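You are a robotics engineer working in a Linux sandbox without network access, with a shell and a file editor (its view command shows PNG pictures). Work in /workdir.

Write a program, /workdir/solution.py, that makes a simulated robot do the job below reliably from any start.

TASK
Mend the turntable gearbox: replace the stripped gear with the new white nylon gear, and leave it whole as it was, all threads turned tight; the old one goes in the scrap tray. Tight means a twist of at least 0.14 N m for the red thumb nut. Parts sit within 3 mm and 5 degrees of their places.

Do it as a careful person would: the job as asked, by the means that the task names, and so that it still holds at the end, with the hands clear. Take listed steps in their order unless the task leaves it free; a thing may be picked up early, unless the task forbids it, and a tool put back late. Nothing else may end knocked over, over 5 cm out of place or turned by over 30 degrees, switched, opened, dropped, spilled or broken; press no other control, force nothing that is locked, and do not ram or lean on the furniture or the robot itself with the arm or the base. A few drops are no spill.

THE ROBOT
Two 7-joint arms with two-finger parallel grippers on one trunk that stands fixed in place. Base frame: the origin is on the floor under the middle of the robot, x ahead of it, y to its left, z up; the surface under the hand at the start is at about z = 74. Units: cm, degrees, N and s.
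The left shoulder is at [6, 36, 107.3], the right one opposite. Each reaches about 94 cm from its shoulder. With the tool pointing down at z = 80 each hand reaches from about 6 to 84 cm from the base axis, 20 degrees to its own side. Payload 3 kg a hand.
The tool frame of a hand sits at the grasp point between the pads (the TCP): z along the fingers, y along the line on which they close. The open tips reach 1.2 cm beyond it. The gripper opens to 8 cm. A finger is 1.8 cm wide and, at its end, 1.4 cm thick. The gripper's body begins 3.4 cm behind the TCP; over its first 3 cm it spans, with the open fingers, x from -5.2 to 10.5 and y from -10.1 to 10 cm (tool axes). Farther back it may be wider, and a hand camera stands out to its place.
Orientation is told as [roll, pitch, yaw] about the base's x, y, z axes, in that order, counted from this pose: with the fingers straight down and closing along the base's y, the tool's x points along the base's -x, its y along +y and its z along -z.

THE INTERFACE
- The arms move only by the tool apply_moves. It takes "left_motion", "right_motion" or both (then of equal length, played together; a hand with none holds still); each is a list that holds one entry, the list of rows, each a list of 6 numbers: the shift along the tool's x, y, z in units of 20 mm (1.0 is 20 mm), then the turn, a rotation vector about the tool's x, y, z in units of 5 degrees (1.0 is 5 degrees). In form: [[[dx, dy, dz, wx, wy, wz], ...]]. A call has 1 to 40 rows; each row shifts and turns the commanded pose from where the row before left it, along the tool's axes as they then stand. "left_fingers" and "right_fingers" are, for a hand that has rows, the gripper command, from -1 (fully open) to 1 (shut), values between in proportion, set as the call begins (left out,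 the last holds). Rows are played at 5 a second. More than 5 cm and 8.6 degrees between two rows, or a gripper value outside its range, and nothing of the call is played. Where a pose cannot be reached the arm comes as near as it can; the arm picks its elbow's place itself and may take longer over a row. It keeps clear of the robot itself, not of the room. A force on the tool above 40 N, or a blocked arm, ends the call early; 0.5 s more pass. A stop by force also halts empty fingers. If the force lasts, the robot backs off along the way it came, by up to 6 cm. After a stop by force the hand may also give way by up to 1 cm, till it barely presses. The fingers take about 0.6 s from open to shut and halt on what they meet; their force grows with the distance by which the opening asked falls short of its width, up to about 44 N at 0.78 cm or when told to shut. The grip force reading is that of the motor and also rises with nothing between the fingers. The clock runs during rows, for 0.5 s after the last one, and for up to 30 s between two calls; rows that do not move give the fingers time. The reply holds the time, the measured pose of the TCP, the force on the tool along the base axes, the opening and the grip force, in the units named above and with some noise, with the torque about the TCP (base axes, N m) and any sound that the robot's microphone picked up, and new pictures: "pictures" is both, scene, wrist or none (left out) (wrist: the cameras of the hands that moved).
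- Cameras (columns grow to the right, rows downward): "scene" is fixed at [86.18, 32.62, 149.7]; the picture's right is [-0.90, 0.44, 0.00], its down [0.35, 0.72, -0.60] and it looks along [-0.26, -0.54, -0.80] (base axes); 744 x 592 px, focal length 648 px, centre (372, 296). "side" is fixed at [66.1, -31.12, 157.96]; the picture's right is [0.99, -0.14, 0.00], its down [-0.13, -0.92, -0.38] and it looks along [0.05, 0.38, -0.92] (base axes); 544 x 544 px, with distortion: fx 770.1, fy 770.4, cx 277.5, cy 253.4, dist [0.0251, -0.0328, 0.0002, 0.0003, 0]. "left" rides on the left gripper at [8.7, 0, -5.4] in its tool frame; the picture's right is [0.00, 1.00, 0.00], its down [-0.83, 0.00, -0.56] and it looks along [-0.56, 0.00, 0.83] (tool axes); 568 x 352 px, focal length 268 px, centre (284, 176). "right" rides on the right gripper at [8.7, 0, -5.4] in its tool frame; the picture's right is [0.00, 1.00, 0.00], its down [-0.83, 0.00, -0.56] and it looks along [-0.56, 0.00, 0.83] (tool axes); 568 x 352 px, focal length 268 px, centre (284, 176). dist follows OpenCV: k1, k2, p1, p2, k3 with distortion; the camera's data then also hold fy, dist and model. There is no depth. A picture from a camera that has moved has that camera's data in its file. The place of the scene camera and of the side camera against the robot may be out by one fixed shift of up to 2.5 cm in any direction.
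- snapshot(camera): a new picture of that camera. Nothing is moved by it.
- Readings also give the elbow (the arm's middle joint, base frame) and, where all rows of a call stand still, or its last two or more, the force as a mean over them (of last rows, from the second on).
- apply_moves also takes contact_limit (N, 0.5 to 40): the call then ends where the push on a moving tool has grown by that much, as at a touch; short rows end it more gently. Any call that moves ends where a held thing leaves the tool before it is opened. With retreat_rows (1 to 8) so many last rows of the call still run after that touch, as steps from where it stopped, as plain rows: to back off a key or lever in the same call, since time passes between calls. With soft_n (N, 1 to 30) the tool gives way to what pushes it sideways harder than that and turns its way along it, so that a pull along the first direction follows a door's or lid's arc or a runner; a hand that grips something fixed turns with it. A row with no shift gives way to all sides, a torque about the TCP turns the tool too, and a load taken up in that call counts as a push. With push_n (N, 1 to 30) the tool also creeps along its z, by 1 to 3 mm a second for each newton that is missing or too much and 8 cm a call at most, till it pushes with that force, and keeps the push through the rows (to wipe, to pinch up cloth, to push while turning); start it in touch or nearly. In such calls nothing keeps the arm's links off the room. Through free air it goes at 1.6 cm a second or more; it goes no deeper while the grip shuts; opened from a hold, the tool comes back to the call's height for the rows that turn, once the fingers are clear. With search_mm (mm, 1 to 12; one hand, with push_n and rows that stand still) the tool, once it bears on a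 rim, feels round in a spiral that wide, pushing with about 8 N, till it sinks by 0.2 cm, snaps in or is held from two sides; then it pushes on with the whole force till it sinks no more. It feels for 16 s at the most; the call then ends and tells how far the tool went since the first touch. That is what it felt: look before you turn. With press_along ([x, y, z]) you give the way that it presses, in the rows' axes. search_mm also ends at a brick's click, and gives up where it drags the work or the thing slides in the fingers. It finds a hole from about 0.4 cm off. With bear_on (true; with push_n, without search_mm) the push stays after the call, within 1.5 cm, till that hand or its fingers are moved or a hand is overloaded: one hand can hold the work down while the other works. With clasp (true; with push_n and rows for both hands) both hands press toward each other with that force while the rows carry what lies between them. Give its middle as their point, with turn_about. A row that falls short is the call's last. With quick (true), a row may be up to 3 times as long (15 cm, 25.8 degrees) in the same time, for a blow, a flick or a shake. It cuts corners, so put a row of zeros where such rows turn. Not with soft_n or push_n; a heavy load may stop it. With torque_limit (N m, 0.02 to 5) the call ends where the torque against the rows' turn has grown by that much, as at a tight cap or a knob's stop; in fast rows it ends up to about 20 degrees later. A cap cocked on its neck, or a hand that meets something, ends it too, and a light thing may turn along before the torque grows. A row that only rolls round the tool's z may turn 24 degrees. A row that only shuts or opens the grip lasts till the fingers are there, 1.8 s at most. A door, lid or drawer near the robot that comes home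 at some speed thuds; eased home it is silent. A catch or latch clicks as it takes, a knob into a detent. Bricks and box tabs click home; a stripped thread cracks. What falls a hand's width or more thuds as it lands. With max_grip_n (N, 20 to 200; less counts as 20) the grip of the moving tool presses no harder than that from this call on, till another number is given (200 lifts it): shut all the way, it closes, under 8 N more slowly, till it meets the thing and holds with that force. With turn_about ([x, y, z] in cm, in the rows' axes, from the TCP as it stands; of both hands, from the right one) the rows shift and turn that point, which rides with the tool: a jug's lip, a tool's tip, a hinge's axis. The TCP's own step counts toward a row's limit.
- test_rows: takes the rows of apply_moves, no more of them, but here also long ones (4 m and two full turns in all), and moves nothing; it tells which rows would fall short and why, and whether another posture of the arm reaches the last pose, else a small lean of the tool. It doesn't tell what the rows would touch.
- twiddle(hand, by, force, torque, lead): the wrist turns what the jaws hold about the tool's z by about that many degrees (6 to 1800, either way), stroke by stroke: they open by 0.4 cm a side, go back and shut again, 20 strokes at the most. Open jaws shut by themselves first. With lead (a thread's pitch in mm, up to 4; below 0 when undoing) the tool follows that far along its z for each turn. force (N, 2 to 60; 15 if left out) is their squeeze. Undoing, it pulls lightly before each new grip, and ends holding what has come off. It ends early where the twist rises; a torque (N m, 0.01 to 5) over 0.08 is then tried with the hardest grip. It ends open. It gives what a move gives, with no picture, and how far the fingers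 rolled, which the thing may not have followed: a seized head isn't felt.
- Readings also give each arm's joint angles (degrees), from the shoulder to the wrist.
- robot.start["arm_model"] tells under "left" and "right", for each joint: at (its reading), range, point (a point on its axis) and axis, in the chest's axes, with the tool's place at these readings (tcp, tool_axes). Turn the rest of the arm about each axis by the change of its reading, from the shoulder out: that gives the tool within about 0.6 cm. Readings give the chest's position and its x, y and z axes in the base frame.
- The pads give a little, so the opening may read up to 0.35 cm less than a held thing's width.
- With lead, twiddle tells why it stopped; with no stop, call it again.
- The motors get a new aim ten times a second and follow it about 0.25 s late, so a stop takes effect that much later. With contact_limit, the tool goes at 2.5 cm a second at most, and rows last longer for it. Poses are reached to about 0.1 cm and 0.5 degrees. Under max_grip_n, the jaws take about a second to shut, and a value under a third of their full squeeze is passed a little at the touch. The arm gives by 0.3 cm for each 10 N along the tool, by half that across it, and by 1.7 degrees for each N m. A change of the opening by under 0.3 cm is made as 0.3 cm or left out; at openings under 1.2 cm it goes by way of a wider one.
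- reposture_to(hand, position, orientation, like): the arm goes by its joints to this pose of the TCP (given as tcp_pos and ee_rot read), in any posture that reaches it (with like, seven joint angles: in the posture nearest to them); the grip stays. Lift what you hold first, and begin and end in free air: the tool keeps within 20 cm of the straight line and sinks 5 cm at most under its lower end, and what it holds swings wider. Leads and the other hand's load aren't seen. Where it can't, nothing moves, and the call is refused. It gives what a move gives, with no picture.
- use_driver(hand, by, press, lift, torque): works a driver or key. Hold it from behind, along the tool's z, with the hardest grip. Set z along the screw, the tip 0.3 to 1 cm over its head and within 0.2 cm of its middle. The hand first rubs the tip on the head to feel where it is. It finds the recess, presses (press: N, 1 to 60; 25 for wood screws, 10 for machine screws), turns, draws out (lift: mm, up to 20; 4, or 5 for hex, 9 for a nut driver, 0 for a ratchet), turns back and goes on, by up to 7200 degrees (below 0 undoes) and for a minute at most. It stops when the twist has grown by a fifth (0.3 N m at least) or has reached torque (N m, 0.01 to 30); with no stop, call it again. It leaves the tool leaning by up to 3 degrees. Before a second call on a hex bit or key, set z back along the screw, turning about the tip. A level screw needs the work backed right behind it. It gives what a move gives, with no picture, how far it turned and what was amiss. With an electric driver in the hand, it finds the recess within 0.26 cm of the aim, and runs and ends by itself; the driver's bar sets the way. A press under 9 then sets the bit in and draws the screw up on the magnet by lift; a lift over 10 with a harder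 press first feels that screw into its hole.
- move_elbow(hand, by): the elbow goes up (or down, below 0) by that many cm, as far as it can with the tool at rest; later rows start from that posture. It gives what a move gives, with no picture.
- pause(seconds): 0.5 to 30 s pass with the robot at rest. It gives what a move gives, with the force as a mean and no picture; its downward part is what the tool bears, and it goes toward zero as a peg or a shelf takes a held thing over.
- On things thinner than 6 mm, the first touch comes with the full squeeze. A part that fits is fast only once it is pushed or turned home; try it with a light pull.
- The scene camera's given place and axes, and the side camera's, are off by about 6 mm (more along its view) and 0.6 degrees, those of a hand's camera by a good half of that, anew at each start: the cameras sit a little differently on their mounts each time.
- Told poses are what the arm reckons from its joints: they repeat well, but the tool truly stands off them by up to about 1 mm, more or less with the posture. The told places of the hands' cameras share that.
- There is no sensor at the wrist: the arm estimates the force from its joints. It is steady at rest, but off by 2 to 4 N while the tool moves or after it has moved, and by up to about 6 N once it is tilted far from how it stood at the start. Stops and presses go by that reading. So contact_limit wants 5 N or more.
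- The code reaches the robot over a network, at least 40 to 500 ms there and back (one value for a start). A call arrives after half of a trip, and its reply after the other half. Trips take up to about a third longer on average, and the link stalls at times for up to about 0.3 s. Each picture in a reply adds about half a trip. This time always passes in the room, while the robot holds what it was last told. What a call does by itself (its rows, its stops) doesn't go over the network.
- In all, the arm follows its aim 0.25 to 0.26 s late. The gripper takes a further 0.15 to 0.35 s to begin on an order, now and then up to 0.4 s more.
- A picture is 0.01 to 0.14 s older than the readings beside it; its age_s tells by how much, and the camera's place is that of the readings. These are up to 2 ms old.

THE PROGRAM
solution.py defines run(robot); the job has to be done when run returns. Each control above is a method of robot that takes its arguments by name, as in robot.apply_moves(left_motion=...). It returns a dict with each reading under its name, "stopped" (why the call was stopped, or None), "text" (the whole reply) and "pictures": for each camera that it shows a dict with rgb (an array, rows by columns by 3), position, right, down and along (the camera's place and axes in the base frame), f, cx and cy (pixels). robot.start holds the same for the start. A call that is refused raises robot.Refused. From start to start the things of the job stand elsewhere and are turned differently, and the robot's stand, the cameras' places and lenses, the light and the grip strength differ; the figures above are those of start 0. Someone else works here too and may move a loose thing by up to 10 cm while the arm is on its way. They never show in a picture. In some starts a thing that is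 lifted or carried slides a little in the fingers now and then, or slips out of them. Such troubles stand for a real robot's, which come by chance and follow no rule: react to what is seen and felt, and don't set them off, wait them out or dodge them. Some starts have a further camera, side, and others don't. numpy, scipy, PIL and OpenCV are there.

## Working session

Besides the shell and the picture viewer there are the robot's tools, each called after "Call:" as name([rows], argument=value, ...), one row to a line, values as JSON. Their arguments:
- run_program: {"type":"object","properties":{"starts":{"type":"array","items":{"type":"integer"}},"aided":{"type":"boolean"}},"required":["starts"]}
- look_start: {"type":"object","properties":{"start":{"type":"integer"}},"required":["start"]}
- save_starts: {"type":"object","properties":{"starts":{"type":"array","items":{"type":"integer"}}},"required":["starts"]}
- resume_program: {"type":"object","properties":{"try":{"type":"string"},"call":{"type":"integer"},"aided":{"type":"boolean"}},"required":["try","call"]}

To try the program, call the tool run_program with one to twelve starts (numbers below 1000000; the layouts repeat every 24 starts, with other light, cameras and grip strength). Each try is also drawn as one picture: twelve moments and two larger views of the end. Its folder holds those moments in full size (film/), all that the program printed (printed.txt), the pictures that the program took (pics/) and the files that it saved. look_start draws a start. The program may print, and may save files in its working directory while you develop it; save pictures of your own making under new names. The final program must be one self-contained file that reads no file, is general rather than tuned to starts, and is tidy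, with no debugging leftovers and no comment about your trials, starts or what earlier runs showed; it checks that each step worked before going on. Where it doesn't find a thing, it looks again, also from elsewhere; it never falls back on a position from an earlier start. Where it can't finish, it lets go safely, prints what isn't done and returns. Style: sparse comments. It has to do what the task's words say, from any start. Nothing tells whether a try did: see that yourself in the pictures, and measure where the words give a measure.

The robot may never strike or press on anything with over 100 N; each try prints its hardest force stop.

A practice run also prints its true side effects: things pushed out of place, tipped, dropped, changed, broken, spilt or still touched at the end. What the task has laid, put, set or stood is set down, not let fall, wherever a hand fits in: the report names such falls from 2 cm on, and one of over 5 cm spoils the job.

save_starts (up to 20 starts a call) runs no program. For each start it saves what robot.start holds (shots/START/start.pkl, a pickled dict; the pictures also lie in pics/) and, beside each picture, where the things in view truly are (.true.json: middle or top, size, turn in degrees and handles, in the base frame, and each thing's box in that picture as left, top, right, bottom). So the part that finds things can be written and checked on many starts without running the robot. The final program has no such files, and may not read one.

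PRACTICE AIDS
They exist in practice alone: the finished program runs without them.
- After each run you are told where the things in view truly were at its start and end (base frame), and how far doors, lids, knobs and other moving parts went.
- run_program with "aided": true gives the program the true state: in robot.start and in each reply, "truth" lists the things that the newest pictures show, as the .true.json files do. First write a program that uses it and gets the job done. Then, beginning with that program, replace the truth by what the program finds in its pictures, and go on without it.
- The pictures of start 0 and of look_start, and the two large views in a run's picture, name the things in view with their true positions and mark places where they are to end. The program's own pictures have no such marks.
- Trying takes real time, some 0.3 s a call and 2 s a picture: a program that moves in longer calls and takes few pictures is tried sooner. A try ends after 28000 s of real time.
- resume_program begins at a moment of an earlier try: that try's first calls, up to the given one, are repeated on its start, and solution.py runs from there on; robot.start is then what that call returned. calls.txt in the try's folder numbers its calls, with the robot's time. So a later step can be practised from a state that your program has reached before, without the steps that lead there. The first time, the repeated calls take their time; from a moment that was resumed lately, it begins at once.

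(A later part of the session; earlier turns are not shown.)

Call:
run_program(starts=[0,4,5,7,8,9,10,11,12,13,14,15], aided=true)

```text
start 0: the program ran to its end; ended at 1063 s after 566 calls; force stops 0; side effects: none; picture: runs/026_start0/film.png
truly, at the start (base frame, cm): gearbox case middle [79.3, -4.3, 77.4], turned 3.0 degrees; brass gear middle [76.4, -6.3, 78.4], turned 3.0 degrees; white nylon gear middle [76.8, 10.8, 75.0], turned -8.0 degrees; black gear middle [83.1, -5.9, 78.4], turned 3.0 degrees; gearbox cover middle [79.4, -6.1, 79.8], turned 3.0 degrees; red thumb nut middle [72.2, -6.5, 80.9], turned 3.0 degrees; red thumb nut middle [86.6, -5.8, 80.9], turned 3.0 degrees; stripped gear middle [79.7, -6.1, 78.4], turned 3.0 degrees; scrap tray top [79.2, -19.2, 74.4], turned -90.0 degrees; blue t-shirt middle [74.5, 28.4, 76.6], its own corners (two of the hem, then the upper outer ends) [[65.7, 33.1, 74.2], [77.3, 21.3, 74.2], [79.2, 23.5, 75.6], [72.3, 35.8, 74.1]], the middle of its top edge [85.2, 22.0, 74.8], 20% lying open; rack jaw middle [88.5, 7.5, 76.5], turned 165.0 degrees; orange t-shirt middle [76.5, -36.5, 76.6], its own corners (two of the hem, then the upper outer ends) [[77.9, -26.6, 74.2], [70.8, -41.6, 74.2], [73.5, -42.6, 75.6], [82.7, -31.9, 74.1]], the middle of its top edge [74.1, -48.8, 74.8], 20% lying open; scrap tray middle [79.2, -19.2, 75.4], turned -90.0 degrees
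truly, at the end (base frame, cm): gearbox case middle [79.3, -4.4, 77.4], turned 3.0 degrees; brass gear middle [76.4, -6.3, 78.4], turned 3.0 degrees; white nylon gear middle [79.7, -6.1, 78.4], turned -77.0 degrees; black gear middle [83.1, -6.0, 78.4], turned 3.0 degrees; gearbox cover middle [79.4, -6.2, 79.8], turned 3.0 degrees; red thumb nut middle [72.2, -6.6, 80.9], turned -25.0 degrees; red thumb nut middle [86.6, -5.8, 80.9], turned -31.0 degrees; stripped gear middle [79.1, -19.1, 75.4], turned -77.0 degrees; scrap tray top [79.2, -19.2, 74.4], turned -90.0 degrees; blue t-shirt middle [74.5, 28.4, 76.6], its own corners (two of the hem, then the upper outer ends) [[65.7, 33.1, 74.2], [77.3, 21.3, 74.2], [79.2, 23.5, 75.6], [72.3, 35.8, 74.1]], the middle of its top edge [85.2, 22.0, 74.8], 20% lying open; orange t-shirt middle [76.5, -36.5, 76.6], its own corners (two of the hem, then the upper outer ends) [[77.9, -26.6, 74.2], [70.8, -41.6, 74.2], [73.5, -42.6, 75.6], [82.7, -31.9, 74.1]], the middle of its top edge [74.1, -48.8, 74.8], 20% lying open; folded teal t-shirt middle [73.4, 53.1, 77.1], turned -89.0 degrees; folded teal t-shirt middle [73.7, 52.3, 75.0], turned -91.0 degrees; scrap tray middle [79.2, -19.2, 75.4], turned -90.0 degrees

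start 4: the program ran to its end; ended at 1101 s after 565 calls; force stops 0; side effects: none; picture: runs/026_start4/film.png
truly, at the start (base frame, cm): gearbox case middle [72.4, 6.7, 77.4], turned -32.0 degrees; brass gear middle [68.9, 6.7, 78.4], turned -32.0 degrees; white nylon gear middle [84.1, 21.1, 75.0], turned 13.0 degrees; black gear middle [74.6, 3.2, 78.4], turned -32.0 degrees; gearbox cover middle [71.5, 5.2, 79.8], turned -32.0 degrees; red thumb nut middle [65.3, 8.9, 80.9], turned -32.0 degrees; red thumb nut middle [77.6, 1.4, 80.9], turned -32.0 degrees; stripped gear middle [71.7, 5.0, 78.4], turned -32.0 degrees; scrap tray top [74.1, -12.0, 74.4], turned -106.0 degrees; scrap tray middle [74.1, -12.0, 75.4], turned -106.0 degrees; orange t-shirt middle [81.5, -26.5, 76.6], its own corners (two of the hem, then the upper outer ends) [[82.9, -16.6, 74.2], [75.8, -31.6, 74.2], [78.5, -32.6, 75.6], [87.7, -21.9, 74.1]], the middle of its top edge [79.1, -38.8, 74.8], 20% lying open
truly, at the end (base frame, cm): gearbox case middle [72.4, 6.8, 77.4], turned -31.0 degrees; brass gear middle [68.9, 6.8, 78.4], turned -32.0 degrees; white nylon gear middle [71.8, 5.1, 78.4], turned -82.0 degrees; black gear middle [74.7, 3.4, 78.4], turned -31.0 degrees; gearbox cover middle [71.5, 5.2, 79.8], turned -31.0 degrees; red thumb nut middle [65.3, 9.0, 80.9], turned -52.0 degrees; red thumb nut middle [77.7, 1.5, 80.9], turned 177.0 degrees; stripped gear middle [74.0, -12.0, 75.4], turned -63.0 degrees; scrap tray top [74.1, -11.9, 74.4], turned -106.0 degrees; blue t-shirt middle [79.5, 38.4, 76.6], its own corners (two of the hem, then the upper outer ends) [[70.7, 43.1, 74.2], [82.3, 31.3, 74.2], [84.2, 33.5, 75.6], [77.3, 45.8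, 74.1]], the middle of its top edge [90.2, 32.0, 74.8], 20% lying open; orange t-shirt middle [81.5, -26.5, 76.6], its own corners (two of the hem, then the upper outer ends) [[82.9, -16.6, 74.2], [75.8, -31.6, 74.2], [78.5, -32.6, 75.6], [87.7, -21.9, 74.1]], the middle of its top edge [79.1, -38.8, 74.8], 20% lying open; scrap tray middle [74.1, -11.9, 75.4], turned -106.0 degrees

start 5: the program ran to its end; ended at 1257 s after 493 calls; force stops 1, the hardest at 40 N; side effects: none; picture: runs/026_start5/film.png
truly, at the start (base frame, cm): gearbox case middle [66.8, -9.7, 77.4], turned -17.0 degrees; brass gear middle [63.4, -10.6, 78.4], turned -17.0 degrees; white nylon gear middle [77.2, 7.3, 75.0], turned -25.0 degrees; black gear middle [69.9, -12.5, 78.4], turned -17.0 degrees; gearbox cover middle [66.3, -11.4, 79.8], turned -17.0 degrees; red thumb nut middle [59.4, -9.4, 80.9], turned -17.0 degrees; red thumb nut middle [73.2, -13.5, 80.9], turned -17.0 degrees; stripped gear middle [66.6, -11.5, 78.4], turned -17.0 degrees; scrap tray top [73.8, -24.7, 74.4], turned -93.0 degrees; orange t-shirt middle [76.5, -41.5, 76.6], its own corners (two of the hem, then the upper outer ends) [[77.9, -31.6, 74.2], [70.8, -46.6, 74.2], [73.5, -47.6, 75.6], [82.7, -36.9, 74.1]], the middle of its top edge [74.1, -53.8, 74.8], 20% lying open; scrap tray middle [73.8, -24.7, 75.4], turned -93.0 degrees; blue t-shirt middle [74.5, 23.4, 76.6], its own corners (two of the hem, then the upper outer ends) [[65.7, 28.1, 74.2], [77.3, 16.3, 74.2], [79.2, 18.5, 75.6], [72.3, 30.8, 74.1]], the middle of its top edge [85.2, 17.0, 74.8], 20% lying open; rack jaw middle [88.5, 2.5, 76.5], turned 165.0 degrees
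truly, at the end (base frame, cm): gearbox case middle [66.2, -9.7, 77.4], turned -19.0 degrees; brass gear middle [62.8, -10.5, 78.4], turned -18.0 degrees; white nylon gear middle [65.9, -11.5, 78.4], turned -119.0 degrees; black gear middle [69.2, -12.6, 78.4], turned -18.0 degrees; gearbox cover middle [65.6, -11.4, 79.8], turned -19.0 degrees; red thumb nut middle [58.8, -9.1, 80.9], turned -167.0 degrees; red thumb nut middle [72.5, -13.7, 80.9], turned -43.0 degrees; stripped gear middle [73.7, -24.7, 75.4], turned -35.0 degrees; scrap tray top [73.8, -24.7, 74.4], turned -93.0 degrees; scrap tray middle [73.8, -24.7, 75.4], turned -93.0 degrees; rack jaw middle [88.5, 2.5, 76.5], turned 165.0 degrees; orange t-shirt middle [76.5, -41.5, 76.6], its own corners (two of the hem, then the upper outer ends) [[77.9, -31.6, 74.2], [70.8, -46.6, 74.2], [73.5, -47.6, 75.6], [82.7, -36.9, 74.1]], the middle of its top edge [74.1, -53.8, 74.8], 20% lying open; folded teal t-shirt middle [73.4, 48.1, 77.1], turned -89.0 degrees; blue t-shirt middle [74.5, 23.4, 76.6], its own corners (two of the hem, then the upper outer ends) [[65.7, 28.1, 74.2], [77.3, 16.3, 74.2], [79.2, 18.5, 75.6], [72.3, 30.8, 74.1]], the middle of its top edge [85.2, 17.0, 74.8], 20% lying open; folded teal t-shirt middle [73.7, 47.3, 75.0], turned -91.0 degrees
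T#282 pick: the right hand was stopped: stopped in row 1 (right hand): the force o
T#493 put_nut_on: the second nut does not get tight
CRASH          ~~~~~~~~~~^^^^^^
KeyError: Part(name='second nut', opening=3.6, width=2.08, height=1.5, plan=(1.2, 1.2), find=<function loose_nuts at 0x7f8e7843e020>)

start 7: the program ran to its end; ended at 1139 s after 538 calls; force stops 0; side effects: none; picture: runs/026_start7/film.png
truly, at the start (base frame, cm): gearbox case middle [74.2, -6.3, 77.4], turned -1.0 degrees; brass gear middle [71.1, -8.1, 78.4], turned -1.0 degrees; white nylon gear middle [76.1, 4.4, 75.0], turned -5.0 degrees; black gear middle [77.8, -8.2, 78.4], turned -1.0 degrees; gearbox cover middle [74.1, -8.1, 79.8], turned -1.0 degrees; red thumb nut middle [66.9, -8.0, 80.9], turned -1.0 degrees; red thumb nut middle [81.3, -8.3, 80.9], turned -1.0 degrees; stripped gear middle [74.4, -8.1, 78.4], turned -1.0 degrees; scrap tray top [72.2, -22.1, 74.4], turned -85.0 degrees; blue t-shirt middle [74.5, 23.4, 76.6], its own corners (two of the hem, then the upper outer ends) [[65.7, 28.1, 74.2], [77.3, 16.3, 74.2], [79.2, 18.5, 75.6], [72.3, 30.8, 74.1]], the middle of its top edge [85.2, 17.0, 74.8], 20% lying open; scrap tray middle [72.2, -22.1, 75.4], turned -85.0 degrees; orange t-shirt middle [76.5, -41.5, 76.6], its own corners (two of the hem, then the upper outer ends) [[77.9, -31.6, 74.2], [70.8, -46.6, 74.2], [73.5, -47.6, 75.6], [82.7, -36.9, 74.1]], the middle of its top edge [74.1, -53.8, 74.8], 20% lying open
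truly, at the end (base frame, cm): gearbox case middle [74.2, -6.3, 77.4], turned -1.0 degrees; brass gear middle [71.2, -8.0, 78.4], turned -1.0 degrees; white nylon gear middle [74.5, -8.1, 78.4], turned 119.0 degrees; black gear middle [77.9, -8.1, 78.4], turned -2.0 degrees; gearbox cover middle [74.2, -8.1, 79.8], turned -1.0 degrees; red thumb nut middle [67.0, -7.9, 80.9], turned -27.0 degrees; red thumb nut middle [81.4, -8.2, 80.9], turned -32.0 degrees; stripped gear middle [72.2, -22.6, 75.4], turned -76.0 degrees; scrap tray top [72.2, -22.1, 74.4], turned -85.0 degrees; scrap tray middle [72.2, -22.1, 75.4], turned -85.0 degrees; folded teal t-shirt middle [73.4, 48.1, 77.1], turned -89.0 degrees; blue t-shirt middle [74.5, 23.4, 76.6], its own corners (two of the hem, then the upper outer ends) [[65.7, 28.1, 74.2], [77.3, 16.3, 74.2], [79.2, 18.5, 75.6], [72.3, 30.8, 74.1]], the middle of its top edge [85.2, 17.0, 74.8], 20% lying open; orange t-shirt middle [76.5, -41.5, 76.6], its own corners (two of the hem, then the upper outer ends) [[77.9, -31.6, 74.2], [70.8, -46.6, 74.2], [73.5, -47.6, 75.6], [82.7, -36.9, 74.1]], the middle of its top edge [74.1, -53.8, 74.8], 20% lying open; folded teal t-shirt middle [73.7, 47.3, 75.0], turned -91.0 degrees

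start 8: the program ran to its end; ended at 1034 s after 542 calls; force stops 0; side effects: none; picture: runs/026_start8/film.png
truly, at the start (base frame, cm): gearbox case middle [74.8, 2.1, 77.4], turned -8.0 degrees; brass gear middle [71.5, 0.7, 78.4], turned -8.0 degrees; white nylon gear middle [76.2, 16.4, 75.0], turned -16.0 degrees; black gear middle [78.2, -0.3, 78.4], turned -8.0 degrees; gearbox cover middle [74.5, 0.3, 79.8], turned -8.0 degrees; red thumb nut middle [67.4, 1.3, 80.9], turned -8.0 degrees; red thumb nut middle [81.6, -0.8, 80.9], turned -8.0 degrees; stripped gear middle [74.8, 0.2, 78.4], turned -8.0 degrees; scrap tray top [69.2, -14.0, 74.4], turned -122.0 degrees; scrap tray middle [69.2, -14.0, 75.4], turned -122.0 degrees; blue t-shirt middle [74.5, 33.4, 76.6], its own corners (two of the hem, then the upper outer ends) [[65.7, 38.1, 74.2], [77.3, 26.3, 74.2], [79.2, 28.5, 75.6], [72.3, 40.8, 74.1]], the middle of its top edge [85.2, 27.0, 74.8], 20% lying open; orange t-shirt middle [76.5, -31.5, 76.6], its own corners (two of the hem, then the upper outer ends) [[77.9, -21.6, 74.2], [70.8, -36.6, 74.2], [73.5, -37.6, 75.6], [82.7, -26.9, 74.1]], the middle of its top edge [74.1, -43.8, 74.8], 20% lying open
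truly, at the end (base frame, cm): gearbox case middle [74.5, 2.0, 77.4], turned -9.0 degrees; brass gear middle [71.3, 0.7, 78.4], turned -9.0 degrees; white nylon gear middle [74.6, 0.2, 78.4], turned -99.0 degrees; black gear middle [77.9, -0.3, 78.4], turned -9.0 degrees; gearbox cover middle [74.2, 0.2, 79.8], turned -9.0 degrees; red thumb nut middle [67.1, 1.3, 80.9], turned -30.0 degrees; red thumb nut middle [81.4, -0.9, 80.9], turned -25.0 degrees; stripped gear middle [69.4, -13.8, 75.4], turned 72.0 degrees; scrap tray top [69.2, -14.0, 74.4], turned -122.0 degrees; blue t-shirt middle [74.5, 33.4, 76.6], its own corners (two of the hem, then the upper outer ends) [[65.7, 38.1, 74.2], [77.3, 26.3, 74.2], [79.2, 28.5, 75.6], [72.3, 40.8, 74.1]], the middle of its top edge [85.2, 27.0, 74.8], 20% lying open; orange t-shirt middle [76.5, -31.5, 76.6], its own corners (two of the hem, then the upper outer ends) [[77.9, -21.6, 74.2], [70.8, -36.6, 74.2], [73.5, -37.6, 75.6], [82.7, -26.9, 74.1]], the middle of its top edge [74.1, -43.8, 74.8], 20% lying open; scrap tray middle [69.2, -14.0, 75.4], turned -122.0 degrees; folded teal t-shirt middle [73.4, 58.1, 77.1], turned -89.0 degrees; folded teal t-shirt middle [73.7, 57.3, 75.0], turned -91.0 degrees

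start 9: the program ran to its end; ended at 941 s after 487 calls; force stops 0; side effects: none; picture: runs/026_start9/film.png
truly, at the start (base frame, cm): gearbox case middle [64.3, -3.7, 77.4], turned 21.0 degrees; brass gear middle [62.1, -6.5, 78.4], turned 21.0 degrees; white nylon gear middle [77.8, 13.9, 75.0], turned 25.0 degrees; black gear middle [68.4, -4.1, 78.4], turned 21.0 degrees; gearbox cover middle [64.9, -5.4, 79.8], turned 21.0 degrees; red thumb nut middle [58.2, -8.0, 80.9], turned 21.0 degrees; red thumb nut middle [71.6, -2.8, 80.9], turned 21.0 degrees; stripped gear middle [65.2, -5.3, 78.4], turned 21.0 degrees; scrap tray top [69.0, -22.2, 74.4], turned -96.0 degrees; blue t-shirt middle [74.5, 28.4, 76.6], its own corners (two of the hem, then the upper outer ends) [[65.7, 33.1, 74.2], [77.3, 21.3, 74.2], [79.2, 23.5, 75.6], [72.3, 35.8, 74.1]], the middle of its top edge [85.2, 22.0, 74.8], 20% lying open; rack jaw middle [88.5, 7.5, 76.5], turned 165.0 degrees; scrap tray middle [69.0, -22.2, 75.4], turned -96.0 degrees; orange t-shirt middle [76.5, -36.5, 76.6], its own corners (two of the hem, then the upper outer ends) [[77.9, -26.6, 74.2], [70.8, -41.6, 74.2], [73.5, -42.6, 75.6], [82.7, -31.9, 74.1]], the middle of its top edge [74.1, -48.8, 74.8], 20% lying open; folded teal t-shirt middle [73.4, 53.1, 77.1], turned -89.0 degrees; folded teal t-shirt middle [73.7, 52.3, 75.0], turned -91.0 degrees
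truly, at the end (base frame, cm): gearbox case middle [63.8, -4.1, 77.4], turned 22.0 degrees; brass gear middle [61.7, -6.8, 78.4], turned 22.0 degrees; white nylon gear middle [64.7, -5.6, 78.4], turned -68.0 degrees; black gear middle [67.9, -4.3, 78.4], turned 22.0 degrees; gearbox cover middle [64.4, -5.8, 79.8], turned 21.0 degrees; red thumb nut middle [57.8, -8.4, 80.9], turned -7.0 degrees; red thumb nut middle [71.1, -3.1, 80.9], turned -5.0 degrees; stripped gear middle [68.9, -22.3, 75.4], turned -63.0 degrees; scrap tray top [69.0, -22.2, 74.4], turned -96.0 degrees; scrap tray middle [69.0, -22.2, 75.4], turned -96.0 degrees; blue t-shirt middle [74.5, 28.4, 76.6], its own corners (two of the hem, then the upper outer ends) [[65.7, 33.1, 74.2], [77.3, 21.3, 74.2], [79.2, 23.5, 75.6], [72.3, 35.8, 74.1]], the middle of its top edge [85.2, 22.0, 74.8], 20% lying open; orange t-shirt middle [76.5, -36.5, 76.6], its own corners (two of the hem, then the upper outer ends) [[77.9, -26.6, 74.2], [70.8, -41.6, 74.2], [73.5, -42.6, 75.6], [82.7, -31.9, 74.1]], the middle of its top edge [74.1, -48.8, 74.8], 20% lying open; folded teal t-shirt middle [73.4, 53.1, 77.1], turned -89.0 degrees; folded teal t-shirt middle [73.7, 52.3, 75.0], turned -91.0 degrees

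start 10: the program ran to its end; ended at 516 s after 307 calls; force stops 0; side effects: none; picture: runs/026_start10/film.png
truly, at the start (base frame, cm): gearbox case middle [74.3, -4.9, 77.4], turned 0.0 degrees; brass gear middle [71.3, -6.7, 78.4], turned 0.0 degrees; white nylon gear middle [81.1, 8.6, 75.0], turned 1.0 degrees; black gear middle [78.0, -6.7, 78.4], turned 0.0 degrees; gearbox cover middle [74.3, -6.7, 79.8], turned 0.0 degrees; red thumb nut middle [67.1, -6.7, 80.9], turned 0.0 degrees; red thumb nut middle [81.5, -6.7, 80.9], turned 0.0 degrees; stripped gear middle [74.6, -6.7, 78.4], turned 0.0 degrees; scrap tray top [75.3, -18.1, 74.4], turned -96.0 degrees; blue t-shirt middle [79.5, 28.4, 76.6], its own corners (two of the hem, then the upper outer ends) [[70.7, 33.1, 74.2], [82.3, 21.3, 74.2], [84.2, 23.5, 75.6], [77.3, 35.8, 74.1]], the middle of its top edge [90.2, 22.0, 74.8], 20% lying open; rack jaw middle [93.5, 7.5, 76.5], turned 165.0 degrees; scrap tray middle [75.3, -18.1, 75.4], turned -96.0 degrees
truly, at the end (base frame, cm): gearbox case middle [70.3, -4.3, 77.4], turned -2.0 degrees; brass gear middle [67.3, -6.0, 78.4], turned -2.0 degrees; white nylon gear middle [62.8, 14.3, 75.0], turned -64.0 degrees; black gear middle [74.0, -6.2, 78.4], turned -2.0 degrees; gearbox cover middle [70.3, -6.1, 79.8], turned -2.0 degrees; red thumb nut middle [63.2, -16.0, 74.8], turned -102.0 degrees; red thumb nut middle [67.1, 8.4, 74.8], turned 65.0 degrees; stripped gear middle [70.6, -6.1, 78.4], turned -2.0 degrees; scrap tray top [75.3, -18.1, 74.4], turned -96.0 degrees; blue t-shirt middle [79.5, 28.4, 76.6], its own corners (two of the hem, then the upper outer ends) [[70.7, 33.1, 74.2], [82.3, 21.3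, 74.2], [84.2, 23.5, 75.6], [77.3, 35.8, 74.1]], the middle of its top edge [90.2, 22.0, 74.8], 20% lying open; scrap tray middle [75.3, -18.1, 75.4], turned -96.0 degrees; orange t-shirt middle [81.5, -36.5, 76.6], its own corners (two of the hem, then the upper outer ends) [[82.9, -26.6, 74.2], [75.8, -41.6, 74.2], [78.5, -42.6, 75.6], [87.7, -31.9, 74.1]], the middle of its top edge [79.1, -48.8, 74.8], 20% lying open; folded teal t-shirt middle [78.4, 53.1, 77.1], turned -89.0 degrees; folded teal t-shirt middle [78.7, 52.3, 75.0], turned -91.0 degrees
T#278 take_cover_off: the cover slipped out of the left hand

start 11: the program ran to its end; ended at 1034 s after 546 calls; force stops 0; side effects: none; picture: runs/026_start11/film.png
truly, at the start (base frame, cm): gearbox case middle [72.6, -8.9, 77.4], turned 34.0 degrees; brass gear middle [71.1, -12.1, 78.4], turned 34.0 degrees; white nylon gear middle [79.4, 5.0, 75.0], turned -14.0 degrees; black gear middle [76.7, -8.3, 78.4], turned 34.0 degrees; gearbox cover middle [73.6, -10.4, 79.8], turned 34.0 degrees; red thumb nut middle [67.6, -14.4, 80.9], turned 34.0 degrees; red thumb nut middle [79.6, -6.4, 80.9], turned 34.0 degrees; stripped gear middle [73.9, -10.2, 78.4], turned 34.0 degrees; scrap tray top [74.1, -28.5, 74.4], turned -88.0 degrees; scrap tray middle [74.1, -28.5, 75.4], turned -88.0 degrees; orange t-shirt middle [81.5, -41.5, 76.6], its own corners (two of the hem, then the upper outer ends) [[82.9, -31.6, 74.2], [75.8, -46.6, 74.2], [78.5, -47.6, 75.6], [87.7, -36.9, 74.1]], the middle of its top edge [79.1, -53.8, 74.8], 20% lying open; blue t-shirt middle [79.5, 23.4, 76.6], its own corners (two of the hem, then the upper outer ends) [[70.7, 28.1, 74.2], [82.3,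 16.3, 74.2], [84.2, 18.5, 75.6], [77.3, 30.8, 74.1]], the middle of its top edge [90.2, 17.0, 74.8], 20% lying open; folded teal t-shirt middle [78.4, 48.1, 77.1], turned -89.0 degrees; folded teal t-shirt middle [78.7, 47.3, 75.0], turned -91.0 degrees
truly, at the end (base frame, cm): gearbox case middle [72.7, -8.9, 77.4], turned 34.0 degrees; brass gear middle [71.2, -12.0, 78.4], turned 34.0 degrees; white nylon gear middle [74.0, -10.2, 78.4], turned 44.0 degrees; black gear middle [76.8, -8.3, 78.4], turned 34.0 degrees; gearbox cover middle [73.7, -10.4, 79.8], turned 34.0 degrees; red thumb nut middle [67.8, -14.4, 80.9], turned -5.0 degrees; red thumb nut middle [79.7, -6.4, 80.9], turned 17.0 degrees; stripped gear middle [74.1, -28.2, 75.4], turned -61.0 degrees; scrap tray top [74.1, -28.5, 74.4], turned -88.0 degrees; scrap tray middle [74.1, -28.5, 75.4], turned -88.0 degrees; folded teal t-shirt middle [78.4, 48.1, 77.1], turned -89.0 degrees; blue t-shirt middle [79.5, 23.4, 76.6], its own corners (two of the hem, then the upper outer ends) [[70.7, 28.1, 74.2], [82.3, 16.3, 74.2], [84.2, 18.5, 75.6], [77.3, 30.8, 74.1]], the middle of its top edge [90.2, 17.0, 74.8], 20% lying open; orange t-shirt middle [81.5, -41.5, 76.6], its own corners (two of the hem, then the upper outer ends) [[82.9, -31.6, 74.2], [75.8, -46.6, 74.2], [78.5, -47.6, 75.6], [87.7, -36.9, 74.1]], the middle of its top edge [79.1, -53.8, 74.8], 20% lying open; folded teal t-shirt middle [78.7, 47.3, 75.0], turned -91.0 degrees

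start 12: the program ran to its end; ended at 1168 s after 549 calls; force stops 0; side effects: none; picture: runs/026_start12/film.png
truly, at the start (base frame, cm): gearbox case middle [76.1, 5.8, 77.4], turned 18.0 degrees; brass gear middle [73.8, 3.1, 78.4], turned 18.0 degrees; white nylon gear middle [73.8, 19.2, 75.0], turned -24.0 degrees; black gear middle [80.1, 5.2, 78.4], turned 18.0 degrees; gearbox cover middle [76.6, 4.1, 79.8], turned 18.0 degrees; red thumb nut middle [69.8, 1.8, 80.9], turned 18.0 degrees; red thumb nut middle [83.5, 6.3, 80.9], turned 18.0 degrees; stripped gear middle [76.9, 4.2, 78.4], turned 18.0 degrees; scrap tray top [74.3, -9.6, 74.4], turned -95.0 degrees; orange t-shirt middle [76.5, -26.5, 76.6], its own corners (two of the hem, then the upper outer ends) [[77.9, -16.6, 74.2], [70.8, -31.6, 74.2], [73.5, -32.6, 75.6], [82.7, -21.9, 74.1]], the middle of its top edge [74.1, -38.8, 74.8], 20% lying open; scrap tray middle [74.3, -9.6, 75.4], turned -95.0 degrees; blue t-shirt middle [74.5, 38.4, 76.6], its own corners (two of the hem, then the upper outer ends) [[65.7, 43.1, 74.2], [77.3, 31.3, 74.2], [79.2, 33.5, 75.6], [72.3, 45.8, 74.1]], the middle of its top edge [85.2, 32.0, 74.8], 20% lying open; rack jaw middle [88.5, 17.5, 76.5], turned 165.0 degrees
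truly, at the end (base frame, cm): gearbox case middle [76.1, 5.6, 77.4], turned 18.0 degrees; brass gear middle [73.8, 3.0, 78.4], turned 18.0 degrees; white nylon gear middle [76.9, 4.0, 78.4], turned -62.0 degrees; black gear middle [80.1, 5.0, 78.4], turned 17.0 degrees; gearbox cover middle [76.6, 3.9, 79.8], turned 17.0 degrees; red thumb nut middle [69.8, 1.7, 80.9], turned -8.0 degrees; red thumb nut middle [83.5, 6.1, 80.9], turned -9.0 degrees; stripped gear middle [74.2, -9.6, 75.4], turned -68.0 degrees; scrap tray top [74.3, -9.6, 74.4], turned -95.0 degrees; blue t-shirt middle [74.5, 38.4, 76.6], its own corners (two of the hem, then the upper outer ends) [[65.7, 43.1, 74.2], [77.3, 31.3, 74.2], [79.2, 33.5, 75.6], [72.3, 45.8, 74.1]], the middle of its top edge [85.2, 32.0, 74.8], 20% lying open; orange t-shirt middle [76.5, -26.5, 76.6], its own corners (two of the hem, then the upper outer ends) [[77.9, -16.6, 74.2], [70.8, -31.6, 74.2], [73.5, -32.6, 75.6], [82.7, -21.9, 74.1]], the middle of its top edge [74.1, -38.8, 74.8], 20% lying open; scrap tray middle [74.3, -9.6, 75.4], turned -95.0 degrees; folded teal t-shirt middle [73.4, 63.1, 77.1], turned -89.0 degrees; folded teal t-shirt middle [73.7, 62.3, 75.0], turned -91.0 degrees

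start 13: the program ran to its end; ended at 915 s after 481 calls; force stops 0; side effects: none; picture: runs/026_start13/film.png
truly, at the start (base frame, cm): gearbox case middle [67.0, 10.6, 77.4], turned 6.0 degrees; brass gear middle [64.2, 8.5, 78.4], turned 6.0 degrees; white nylon gear middle [79.1, 22.2, 75.0], turned -2.0 degrees; black gear middle [70.9, 9.2, 78.4], turned 6.0 degrees; gearbox cover middle [67.2, 8.8, 79.8], turned 6.0 degrees; red thumb nut middle [60.1, 8.1, 80.9], turned 6.0 degrees; red thumb nut middle [74.4, 9.5, 80.9], turned 6.0 degrees; stripped gear middle [67.5, 8.9, 78.4], turned 6.0 degrees; scrap tray top [77.8, -5.0, 74.4], turned 41.0 degrees; blue t-shirt middle [74.5, 38.4, 76.6], its own corners (two of the hem, then the upper outer ends) [[65.7, 43.1, 74.2], [77.3, 31.3, 74.2], [79.2, 33.5, 75.6], [72.3, 45.8, 74.1]], the middle of its top edge [85.2, 32.0, 74.8], 20% lying open; orange t-shirt middle [76.5, -26.5, 76.6], its own corners (two of the hem, then the upper outer ends) [[77.9, -16.6, 74.2], [70.8, -31.6, 74.2], [73.5, -32.6, 75.6], [82.7, -21.9, 74.1]], the middle of its top edge [74.1, -38.8, 74.8], 20% lying open; scrap tray middle [77.8, -5.0, 75.4], turned 41.0 degrees
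truly, at the end (base frame, cm): gearbox case middle [67.1, 10.8, 77.4], turned 5.0 degrees; brass gear middle [64.3, 8.7, 78.4], turned 5.0 degrees; white nylon gear middle [67.5, 9.0, 78.4], turned -75.0 degrees; black gear middle [70.9, 9.3, 78.4], turned 5.0 degrees; gearbox cover middle [67.3, 9.0, 79.8], turned 5.0 degrees; red thumb nut middle [60.1, 8.4, 80.9], turned -16.0 degrees; red thumb nut middle [74.4, 9.6, 80.9], turned -142.0 degrees; stripped gear middle [77.9, -5.0, 75.4], turned 16.0 degrees; scrap tray top [77.8, -5.0, 74.4], turned 41.0 degrees; blue t-shirt middle [74.5, 38.4, 76.6], its own corners (two of the hem, then the upper outer ends) [[65.7, 43.1, 74.2], [77.3, 31.3, 74.2], [79.2, 33.5, 75.6], [72.3, 45.8, 74.1]], the middle of its top edge [85.2, 32.0, 74.8], 20% lying open; orange t-shirt middle [76.5, -26.5, 76.6], its own corners (two of the hem, then the upper outer ends) [[77.9, -16.6, 74.2], [70.8, -31.6, 74.2], [73.5, -32.6, 75.6], [82.7, -21.9, 74.1]], the middle of its top edge [74.1, -38.8, 74.8], 20% lying open

start 14: the program ran to its end; ended at 975 s after 483 calls; force stops 0; side effects: none; picture: runs/026_start14/film.png
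truly, at the start (base frame, cm): gearbox case middle [66.9, 1.6, 77.4], turned -11.0 degrees; brass gear middle [63.6, 0.4, 78.4], turned -11.0 degrees; white nylon gear middle [78.4, 14.4, 75.0], turned -32.0 degrees; black gear middle [70.2, -0.9, 78.4], turned -11.0 degrees; gearbox cover middle [66.6, -0.2, 79.8], turned -11.0 degrees; red thumb nut middle [59.5, 1.2, 80.9], turned -11.0 degrees; red thumb nut middle [73.6, -1.5, 80.9], turned -11.0 degrees; stripped gear middle [66.9, -0.2, 78.4], turned -11.0 degrees; scrap tray top [72.1, -15.2, 74.4], turned -95.0 degrees; orange t-shirt middle [76.5, -31.5, 76.6], its own corners (two of the hem, then the upper outer ends) [[77.9, -21.6, 74.2], [70.8, -36.6, 74.2], [73.5, -37.6, 75.6], [82.7, -26.9, 74.1]], the middle of its top edge [74.1, -43.8, 74.8], 20% lying open; scrap tray middle [72.1, -15.2, 75.4], turned -95.0 degrees; blue t-shirt middle [74.5, 33.4, 76.6], its own corners (two of the hem, then the upper outer ends) [[65.7, 38.1, 74.2], [77.3, 26.3, 74.2], [79.2, 28.5, 75.6], [72.3, 40.8, 74.1]], the middle of its top edge [85.2, 27.0, 74.8], 20% lying open; rack jaw middle [88.5, 12.5, 76.5], turned 165.0 degrees
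truly, at the end (base frame, cm): gearbox case middle [66.9, 1.4, 77.4], turned -13.0 degrees; brass gear middle [63.6, 0.4, 78.4], turned -13.0 degrees; white nylon gear middle [66.8, -0.3, 78.4], turned -173.0 degrees; black gear middle [70.1, -1.1, 78.4], turned -13.0 degrees; gearbox cover middle [66.5, -0.3, 79.8], turned -13.0 degrees; red thumb nut middle [59.5, 1.3, 80.9], turned -168.0 degrees; red thumb nut middle [73.6, -1.9, 80.9], turned -34.0 degrees; stripped gear middle [71.9, -15.2, 75.4], turned -50.0 degrees; scrap tray top [72.1, -15.2, 74.4], turned -95.0 degrees; blue t-shirt middle [74.5, 33.4, 76.6], its own corners (two of the hem, then the upper outer ends) [[65.7, 38.1, 74.2], [77.3, 26.3, 74.2], [79.2, 28.5, 75.6], [72.3, 40.8, 74.1]], the middle of its top edge [85.2, 27.0, 74.8], 20% lying open; orange t-shirt middle [76.5, -31.5, 76.6], its own corners (two of the hem, then the upper outer ends) [[77.9, -21.6, 74.2], [70.8, -36.6, 74.2], [73.5, -37.6, 75.6], [82.7, -26.9, 74.1]], the middle of its top edge [74.1, -43.8, 74.8], 20% lying open; scrap tray middle [72.1, -15.2, 75.4], turned -95.0 degrees

start 15: the program ran to its end; ended at 957 s after 483 calls; force stops 0; side effects: none; picture: runs/026_start15/film.png
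truly, at the start (base frame, cm): gearbox case middle [68.2, 3.3, 77.4], turned -8.0 degrees; brass gear middle [65.0, 2.0, 78.4], turned -8.0 degrees; white nylon gear middle [73.8, 17.3, 75.0], turned -25.0 degrees; black gear middle [71.6, 1.0, 78.4], turned -8.0 degrees; gearbox cover middle [68.0, 1.6, 79.8], turned -8.0 degrees; red thumb nut middle [60.8, 2.6, 80.9], turned -8.0 degrees; red thumb nut middle [75.1, 0.5, 80.9], turned -8.0 degrees; stripped gear middle [68.3, 1.5, 78.4], turned -8.0 degrees; scrap tray top [71.3, -13.5, 74.4], turned -92.0 degrees; blue t-shirt middle [74.5, 33.4, 76.6], its own corners (two of the hem, then the upper outer ends) [[65.7, 38.1, 74.2], [77.3, 26.3, 74.2], [79.2, 28.5, 75.6], [72.3, 40.8, 74.1]], the middle of its top edge [85.2, 27.0, 74.8], 20% lying open; scrap tray middle [71.3, -13.5, 75.4], turned -92.0 degrees; rack jaw middle [88.5, 12.5, 76.5], turned 165.0 degrees; orange t-shirt middle [76.5, -31.5, 76.6], its own corners (two of the hem, then the upper outer ends) [[77.9, -21.6, 74.2], [70.8, -36.6, 74.2], [73.5, -37.6, 75.6], [82.7, -26.9, 74.1]], the middle of its top edge [74.1, -43.8, 74.8], 20% lying open; folded teal t-shirt middle [73.4, 58.1, 77.1], turned -89.0 degrees; folded teal t-shirt middle [73.7, 57.3, 75.0], turned -91.0 degrees
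truly, at the end (base frame, cm): gearbox case middle [68.0, 3.4, 77.4], turned -8.0 degrees; brass gear middle [64.8, 2.1, 78.4], turned -8.0 degrees; white nylon gear middle [68.0, 1.6, 78.4], turned -167.0 degrees; black gear middle [71.4, 1.2, 78.4], turned -9.0 degrees; gearbox cover middle [67.8, 1.7, 79.8], turned -8.0 degrees; red thumb nut middle [60.6, 2.7, 80.9], turned -149.0 degrees; red thumb nut middle [74.9, 0.6, 80.9], turned -46.0 degrees; stripped gear middle [71.8, -13.7, 75.4], turned -19.0 degrees; scrap tray top [71.3, -13.5, 74.4], turned -92.0 degrees; blue t-shirt middle [74.5, 33.4, 76.6], its own corners (two of the hem, then the upper outer ends) [[65.7, 38.1, 74.2], [77.3, 26.3, 74.2], [79.2, 28.5, 75.6], [72.3, 40.8, 74.1]], the middle of its top edge [85.2, 27.0, 74.8], 20% lying open; orange t-shirt middle [76.5, -31.5, 76.6], its own corners (two of the hem, then the upper outer ends) [[77.9, -21.6, 74.2], [70.8, -36.6, 74.2], [73.5, -37.6, 75.6], [82.7, -26.9, 74.1]], the middle of its top edge [74.1, -43.8, 74.8], 20% lying open; scrap tray middle [71.3, -13.5, 75.4], turned -92.0 degrees; folded teal t-shirt middle [73.4, 58.1, 77.1], turned -89.0 degrees; folded teal t-shirt middle [73.7, 57.3, 75.0], turned -91.0 degrees
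```

```bash
cd /workdir; for s in 0 4 5 13 14 11; do echo == $s; grep -E "twiddle" runs/026_start$s/log.txt | sed -E 's/^ *//; s/\[[^]]*\] \[[^]]*\] F \[[^]]*\] w [0-9.]* [0-9.]* by=720.00 force=25.00 torque=0.20 lead=1.00//' | cut -c1-200; done | head -60; grep -h "^END" runs/026_start*/log.txt
```

```text
== 0
#442 798 r twiddle  fingers rolled: 271.0 | strokes: 4 | stopped: the twist at the wrist rose to the torque asked for
#443 811 r twiddle  fingers rolled: 2.0 | strokes: 2 | stopped: the twist at the wrist rose to the torque asked for
#533 999 r twiddle  fingers rolled: 270.0 | strokes: 4 | stopped: the twist at the wrist rose to the torque asked for
#534 1012 r twiddle  fingers rolled: 2.0 | strokes: 2 | stopped: the twist at the wrist rose to the torque asked for
== 4
#446 842 l twiddle  fingers rolled: 403.0 | strokes: 5 | stopped: the twist at the wrist rose to the torque asked for
#447 855 l twiddle  fingers rolled: 2.0 | strokes: 2 | stopped: the twist at the wrist rose to the torque asked for
#531 1039 l twiddle  fingers rolled: 254.0 | strokes: 4 | stopped: the twist at the wrist rose to the torque asked for
#532 1051 l twiddle  fingers rolled: 2.0 | strokes: 2 | stopped: the twist at the wrist rose to the torque asked for
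== 5
#403 789 r twiddle  fingers rolled: 330.0 | strokes: 6 | stopped: the twist at the wrist rose to the torque asked for
#404 802 r twiddle  fingers rolled: 22.0 | strokes: 2 | stopped: the twist at the wrist rose to the torque asked for
#486 994 r twiddle  fingers rolled: 254.0 | strokes: 4 | stopped: the twist at the wrist rose to the torque asked for
#487 1021 r twiddle  fingers rolled: 124.0 | strokes: 4 | stopped: the twist at the wrist rose to the torque asked for
#488 1059 r twiddle  fingers rolled: 196.0 | strokes: 5 | stopped: the twist at the wrist rose to the torque asked for
#489 1109 r twiddle  fingers rolled: 196.0 | strokes: 7 | stopped: the twist at the wrist rose to the torque asked for
#490 1145 r twiddle  fingers rolled: 125.0 | strokes: 5 | stopped: the twist at the wrist rose to the torque asked for
#491 1219 r twiddle  fingers rolled: 559.0 | strokes: 9
#492 1232 r twiddle  fingers rolled: 8.0 | strokes: 2 | stopped: the twist at the wrist rose to the torque asked for
#493 1257 r twiddle  fingers rolled: 94.0 | strokes: 4 | stopped: the twist at the wrist rose to the torque asked for
== 13
#392 706 l twiddle  fingers rolled: 275.0 | strokes: 4 | stopped: the twist at the wrist rose to the torque asked for
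#393 719 l twiddle  fingers rolled: 2.0 | strokes: 2 | stopped: the twist at the wrist rose to the torque asked for
#468 881 l twiddle  fingers rolled: 265.0 | strokes: 4 | stopped: the twist at the wrist rose to the torque asked for
#469 896 l twiddle  fingers rolled: 43.0 | strokes: 2 | stopped: the twist at the wrist rose to the torque asked for
== 14
#391 727 l twiddle  fingers rolled: 274.0 | strokes: 4 | stopped: the twist at the wrist rose to the torque asked for
#392 761 l twiddle  fingers rolled: 142.0 | strokes: 5 | stopped: the twist at the wrist rose to the torque asked for
#393 773 l twiddle  fingers rolled: 1.0 | strokes: 2 | stopped: the twist at the wrist rose to the torque asked for
#471 946 r twiddle  fingers rolled: 254.0 | strokes: 4 | stopped: the twist at the wrist rose to the torque asked for
#472 958 r twiddle  fingers rolled: 1.0 | strokes: 2 | stopped: the twist at the wrist rose to the torque asked for
== 11
#435 790 r twiddle  fingers rolled: 274.0 | strokes: 4 | stopped: the twist at the wrist rose to the torque asked for
#436 803 r twiddle  fingers rolled: 16.0 | strokes: 2 | stopped: the twist at the wrist rose to the torque asked for
#511 970 r twiddle  fingers rolled: 270.0 | strokes: 4 | stopped: the twist at the wrist rose to the torque asked for
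#512 983 r twiddle  fingers rolled: 2.0 | strokes: 2 | stopped: the twist at the wrist rose to the torque asked for
END sim 1063 real 1767 calls 566 pics 68 troubles 0
END sim 516 real 777 calls 307 pics 49 troubles 1
END sim 1034 real 1805 calls 546 pics 68 troubles 0
END sim 1168 real 1869 calls 549 pics 68 troubles 0
END sim 915 real 1667 calls 481 pics 52 troubles 0
END sim 975 real 1705 calls 483 pics 52 troubles 0
END sim 957 real 1647 calls 483 pics 52 troubles 0
END sim 1101 real 1846 calls 565 pics 68 troubles 0
END sim 1257 real 2191 calls 493 pics 53 troubles 2
END sim 1139 real 1963 calls 538 pics 68 troubles 0
END sim 1034 real 1810 calls 542 pics 68 troubles 0
END sim 941 real 1640 calls 487 pics 52 troubles 0
```

```bash
cd /workdir; grep -B9 -A12 "TROUBLE pick" runs/026_start5/log.txt | sed -E 's/^ *//' | cut -c1-200; echo ======; grep -B8 -A2 "TROUBLE" runs/026_start10/log.txt | sed -E 's/^ *//'| cut -c1-200
```

```text
#275 513 r  [59.82, 5.29, 85.34] [-0.2, 0.0, 6.9] F [1.7, 0.0, -0.2] w 2.76 0.1  
#276 517 r  [59.83, 5.35, 78.21] [-0.2, 0.0, 6.9] F [-0.4, -0.1, -0.5] w 2.76 0.0 contact_limit=10.00 
#278 PIC 37 right 
> identify new gear [view]
< identify [59.8   5.25 74.   -4.5   0.    0.  ] 
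#279 520 r  [59.85, 5.32, 76.29] [-0.2, 0.0, 6.9] F [2.7, -0.1, 1.5] w 2.76 0.0 contact_limit=10.00 
#280 520 r  [59.88, 5.33, 76.08] [-0.1, 0.0, 6.9] F [1.4, -1.1, 1.9] w 2.76 0.0  
#281 522 r  [59.82, 5.26, 76.04] [-0.1, 0.0, 7.4] F [0.8, -0.6, 0.2] w 2.76 0.0  
#282 523 r  [59.8, 5.28, 76.04] [0.0, 0.0, 7.4] F [2.4, -1.4, -0.4] w 1.4 32.5 max_grip_n=40.00 fingers=1.00 stopped in row 1 (right hand): the force on the tool passed its limit at 40 N (the readings
TROUBLE pick the right hand was stopped: stopped in row 1 (right hand): the force on the tool passed its limit at 40 N (the readings are from after the stop); the commanded pose is now the measured on
> fit_new_gear
> bring new gear right
> pick right new gear
> sight right new gear
#283 526 r  [59.82, 5.36, 85.49] [0.0, 0.0, 7.4] F [-0.9, -0.2, -1.9] w 2.4 0.0  
#284 527 r  [59.84, 5.35, 85.58] [0.0, 0.0, 7.4] F [-0.8, -0.9, -1.4] w 2.8 0.1 fingers=0.30 
#286 PIC 38 right white(60.0, 5.3, 75.0, -94.0, 0)
> identify new gear [view]
< identify [59.85  5.46 74.   -3.5   0.    0.  ] 
< sight [59.85  5.46 76.1   7.49 -0.    0.  ] 
#287 530 r  [59.86, 5.58, 85.62] [0.0, 0.0, 7.4] F [-1.0, -1.6, -1.3] w 2.8 0.0  
#288 534 r  [59.87, 5.52, 78.35] [0.0, 0.0, 7.4] F [1.0, 0.1, -0.2] w 2.8 0.1 contact_limit=10.00 
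======
< locate [view,view] case [70.45 -6.82  0.78]
#272 465 l  [69.74, -6.79, 85.4] [0.0, 0.3, 0.7] F [0.8, -0.5, 0.2] w 6.4 0.0 fingers=-0.60 
#273 468 l  [69.68, -6.86, 80.27] [0.0, 0.3, 0.7] F [-0.6, -0.1, 0.4] w 6.4 0.1 contact_limit=10.00 
#274 468 l  [69.7, -6.86, 79.95] [0.0, 0.3, 0.7] F [0.2, -0.7, 0.0] w 6.4 0.1  
#275 470 l  [69.68, -6.8, 79.99] [0.0, 0.3, 0.7] F [0.0, -0.7, 0.0] w 6.4 0.0  
#276 471 l  [69.66, -6.81, 80.0] [0.0, -0.2, 1.0] F [1.3, -0.4, -0.2] w 6.4 0.0  
#277 473 l  [69.67, -6.8, 79.97] [0.0, -0.2, 1.0] F [1.4, -0.2, -0.1] w 4.36 44.0 max_grip_n=40.00 fingers=1.00 
#278 476 l  [69.48, -7.52, 82.01] [-0.4, -0.4, 0.7] F [0.1, -1.7, 1.5] w 0.0 33.5  stopped in row 9 (left hand): the held thing left the tool; the commanded pose is now the measured one
TROUBLE take_cover_off the cover slipped out of the left hand
> survey
#279 477 l  [69.58, -7.1, 85.21] [-0.4, -0.3, 0.9] F [0.4, -0.5, 0.3] w 0.0 34.1  
```

```bash
cd /workdir; awk '/^> put_nut_on/{f=1} f' runs/026_start13/log.txt | grep -vE "fit |identify|< (locate|sight)" | sed -E 's/^ *//; s/F \[([^,]*), ([^,]*), ([^]]*)\]/Fz \3/' | cut -c1-170 | awk 'NR>118 && NR<185'
```

```text
#419 757 l  [67.4, 9.07, 85.86] [0.0, 0.0, 4.8] Fz -0.5 w 2.06 44.2  
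#421 PIC 51 left HELD thumb [-0.13 -0.07 -0.66] tilt 0 nut(67.3, 9.0, 85.2, -165.0, 0)
#422 761 l  [74.47, 9.76, 85.43] [0.1, 0.0, 54.1] Fz 0.7 w 2.05 44.1  
#423 762 l  [74.53, 9.73, 83.04] [0.1, 0.0, 54.0] Fz 0.7 w 2.05 44.0 contact_limit=10.00 
#424 763 l  [74.5, 9.73, 82.74] [0.1, 0.0, 54.0] Fz 0.0 w 2.05 44.2  
#425 764 l  [74.5, 9.72, 82.86] [0.1, 0.0, 54.0] Fz -0.8 w 2.05 44.2  
#426 766 l  [74.49, 9.72, 82.91] [0.1, 0.0, 54.0] Fz -1.0 w 2.05 44.1  
#427 767 l  [74.51, 9.75, 82.92] [0.1, 0.0, 54.0] Fz -1.5 w 2.05 43.6  
#428 769 l  [74.48, 9.76, 82.37] [0.0, 0.0, 54.0] Fz 0.0 w 2.05 44.4 contact_limit=6.00 stopped in row 8 (left hand): the force on the tool changed by as much as was aske
#429 770 l  [74.48, 9.75, 82.37] [0.0, 0.0, 54.1] Fz -0.4 w 2.05 44.3 contact_limit=6.00 stopped in row 4 (left hand): the force on the tool changed by as much as was ask
#430 771 l  [74.48, 9.75, 82.37] [-0.1, 0.0, 54.0] Fz 1.5 w 2.05 43.8  
#431 777 l  [74.4, 9.71, 82.31] [0.0, -0.1, 174.0] Fz -0.4 w 2.05 44.2  
#432 778 l  [74.41, 9.82, 82.39] [0.0, -0.1, 174.2] Fz -10.7 w 2.05 44.1  
#434 780 l  [74.48, 9.8, 82.32] [0.0, -0.2, 174.2] Fz -4.6 w 2.05 43.8  
ANCHORED True base -0.3
< start_nut [74.49  9.75] 
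> stroke left second nut [74.49  9.75] 82.23 -1
#435 782 l  [74.52, 9.83, 82.42] [0.2, 0.3, 174.2] Fz -0.8 w 3.65 0.0 fingers=0.10 
#436 784 l  [74.52, 9.86, 82.32] [-0.3, 0.2, 54.6] Fz -0.6 w 3.65 0.1  
#437 786 l  [74.54, 9.81, 82.31] [-0.3, 0.2, 54.0] Fz -0.2 w 2.06 24.8 max_grip_n=25.00 fingers=1.00 
#438 789 l  [74.49, 9.8, 82.24] [0.0, 0.1, 173.9] Fz 1.7 w 2.05 24.8 torque_limit=0.25 
< stroke 240.10 
> stroke left second nut [74.49  9.75] 82.17 -1
#439 790 l  [74.47, 9.81, 82.11] [0.0, 0.1, 173.9] Fz -1.3 w 3.55 0.1 fingers=0.10 
#440 793 l  [74.52, 9.87, 82.17] [-0.2, 0.1, 54.3] Fz -0.2 w 3.55 0.0  
#441 795 l  [74.53, 9.8, 82.18] [-0.2, 0.1, 54.2] Fz -0.3 w 2.09 26.2 max_grip_n=25.00 fingers=1.00 
#442 799 l  [74.51, 9.81, 82.1] [-0.1, 0.1, 173.6] Fz 1.1 w 2.09 26.2 torque_limit=0.25 
< stroke 240.60 
> stroke left second nut [74.49  9.75] 82.10 -1
#443 800 l  [74.48, 9.81, 81.98] [0.0, 0.1, 174.1] Fz -1.1 w 3.59 0.0 fingers=0.10 
#444 803 l  [74.55, 9.86, 82.07] [-0.2, 0.0, 54.4] Fz -0.8 w 3.59 0.0  
#445 804 l  [74.53, 9.82, 82.04] [-0.4, 0.0, 54.1] Fz -1.6 w 2.08 25.5 max_grip_n=25.00 fingers=1.00 
#446 808 l  [74.48, 9.81, 82.0] [0.1, 0.0, 173.8] Fz 0.4 w 2.08 26.0 torque_limit=0.25 
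< stroke 240.30 
> stroke left second nut [74.49  9.75] 82.03 -1
#447 808 l  [74.5, 9.79, 81.87] [0.2, 0.0, 173.9] Fz -0.7 w 3.58 0.1 fingers=0.10 
#448 812 l  [74.49, 9.82, 81.97] [-0.3, 0.3, 54.5] Fz -1.1 w 3.58 0.1  
#449 813 l  [74.5, 9.8, 81.94] [-0.3, 0.3, 54.2] Fz -0.2 w 2.06 24.9 max_grip_n=25.00 fingers=1.00 
#450 816 l  [74.55, 9.8, 81.87] [0.1, -0.1, 173.7] Fz 1.6 w 2.08 25.4 torque_limit=0.25 
< stroke 240.50 
> stroke left second nut [74.49  9.75] 81.97 -1
#451 817 l  [74.52, 9.73, 81.8] [0.1, -0.1, 174.2] Fz -0.5 w 3.58 0.1 fingers=0.10 
#452 820 l  [74.48, 9.85, 81.75] [-0.3, -0.1, 54.6] Fz -0.8 w 3.58 0.2  
#453 822 l  [74.51, 9.83, 81.8] [-0.3, -0.1, 53.9] Fz -0.7 w 2.1 21.7 max_grip_n=25.00 fingers=1.00 
#454 826 l  [74.51, 9.83, 81.73] [0.0, -0.1, 173.7] Fz 2.0 w 2.09 26.3 torque_limit=0.25 
< stroke 240.20 
> stroke left second nut [74.49  9.75] 81.90 -1
#455 828 l  [74.48, 9.78, 81.65] [0.0, -0.1, 174.2] Fz -1.7 w 3.59 0.0 fingers=0.10 
#456 831 l  [74.56, 9.77, 81.71] [-0.1, 0.2, 54.1] Fz -0.9 w 3.59 0.1  
#457 832 l  [74.51, 9.76, 81.72] [-0.1, 0.2, 54.1] Fz 0.1 w 2.08 26.0 max_grip_n=25.00 fingers=1.00 
#458 837 l  [74.54, 9.8, 81.65] [-0.1, 0.0, 173.7] Fz 1.6 w 2.08 26.4 torque_limit=0.25 
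< stroke 240.40 
> stroke left second nut [74.49  9.75] 81.83 -1
#459 838 l  [74.52, 9.84, 81.53] [0.2, 0.3, 174.0] Fz -1.8 w 3.58 0.1 fingers=0.10 
#460 841 l  [74.46, 9.76, 81.53] [-0.2, 0.3, 54.5] Fz -2.1 w 3.58 0.0  
#461 843 l  [74.47, 9.76, 81.55] [-0.2, 0.3, 54.0] Fz -1.4 w 2.08 21.7 max_grip_n=25.00 fingers=1.00 
#462 846 l  [74.56, 9.77, 81.47] [-0.1, 0.2, 173.7] Fz 0.3 w 2.06 26.4 torque_limit=0.25 
< stroke 240.30 
#463 848 l  [74.55, 9.76, 81.47] [-0.1, 0.2, 173.6] Fz -0.2 w 3.58 0.1 fingers=0.10 
#464 850 l  [74.52, 9.8, 81.54] [-0.2, -0.2, -65.4] Fz -0.7 w 3.58 0.1  
#465 851 l  [74.49, 9.71, 81.64] [0.2, 0.1, -66.3] Fz -0.2 w 3.58 0.0  
#466 852 l  [74.51, 9.8, 81.71] [-0.1, -0.1, -66.3] Fz -0.2 w 3.58 0.1  
#467 853 l  [74.48, 9.72, 81.77] [-0.1, -0.1, -65.8] Fz -0.1 w 3.58 0.1  
#468 881 l twiddle [74.54, 9.84, 81.69] [0.1, 0.5, -105.0] Fz -1.1 w 3.29 0.0 by=720.00 force=25.00 torque=0.20 lead=1.00 fingers rolled: 265.0 | strokes: 4 | stopped: th
#469 896 l twiddle [74.6, 9.82, 81.69] [0.0, 0.8, -149.6] Fz -0.6 w 3.29 0.0 by=720.00 force=25.00 torque=0.20 lead=1.00 fingers rolled: 43.0 | strokes: 2 | stopped: the 
#470 897 l  [74.6, 9.82, 81.69] [0.0, 0.8, -149.6] Fz -0.6 w 3.59 0.1 fingers=0.10 
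```

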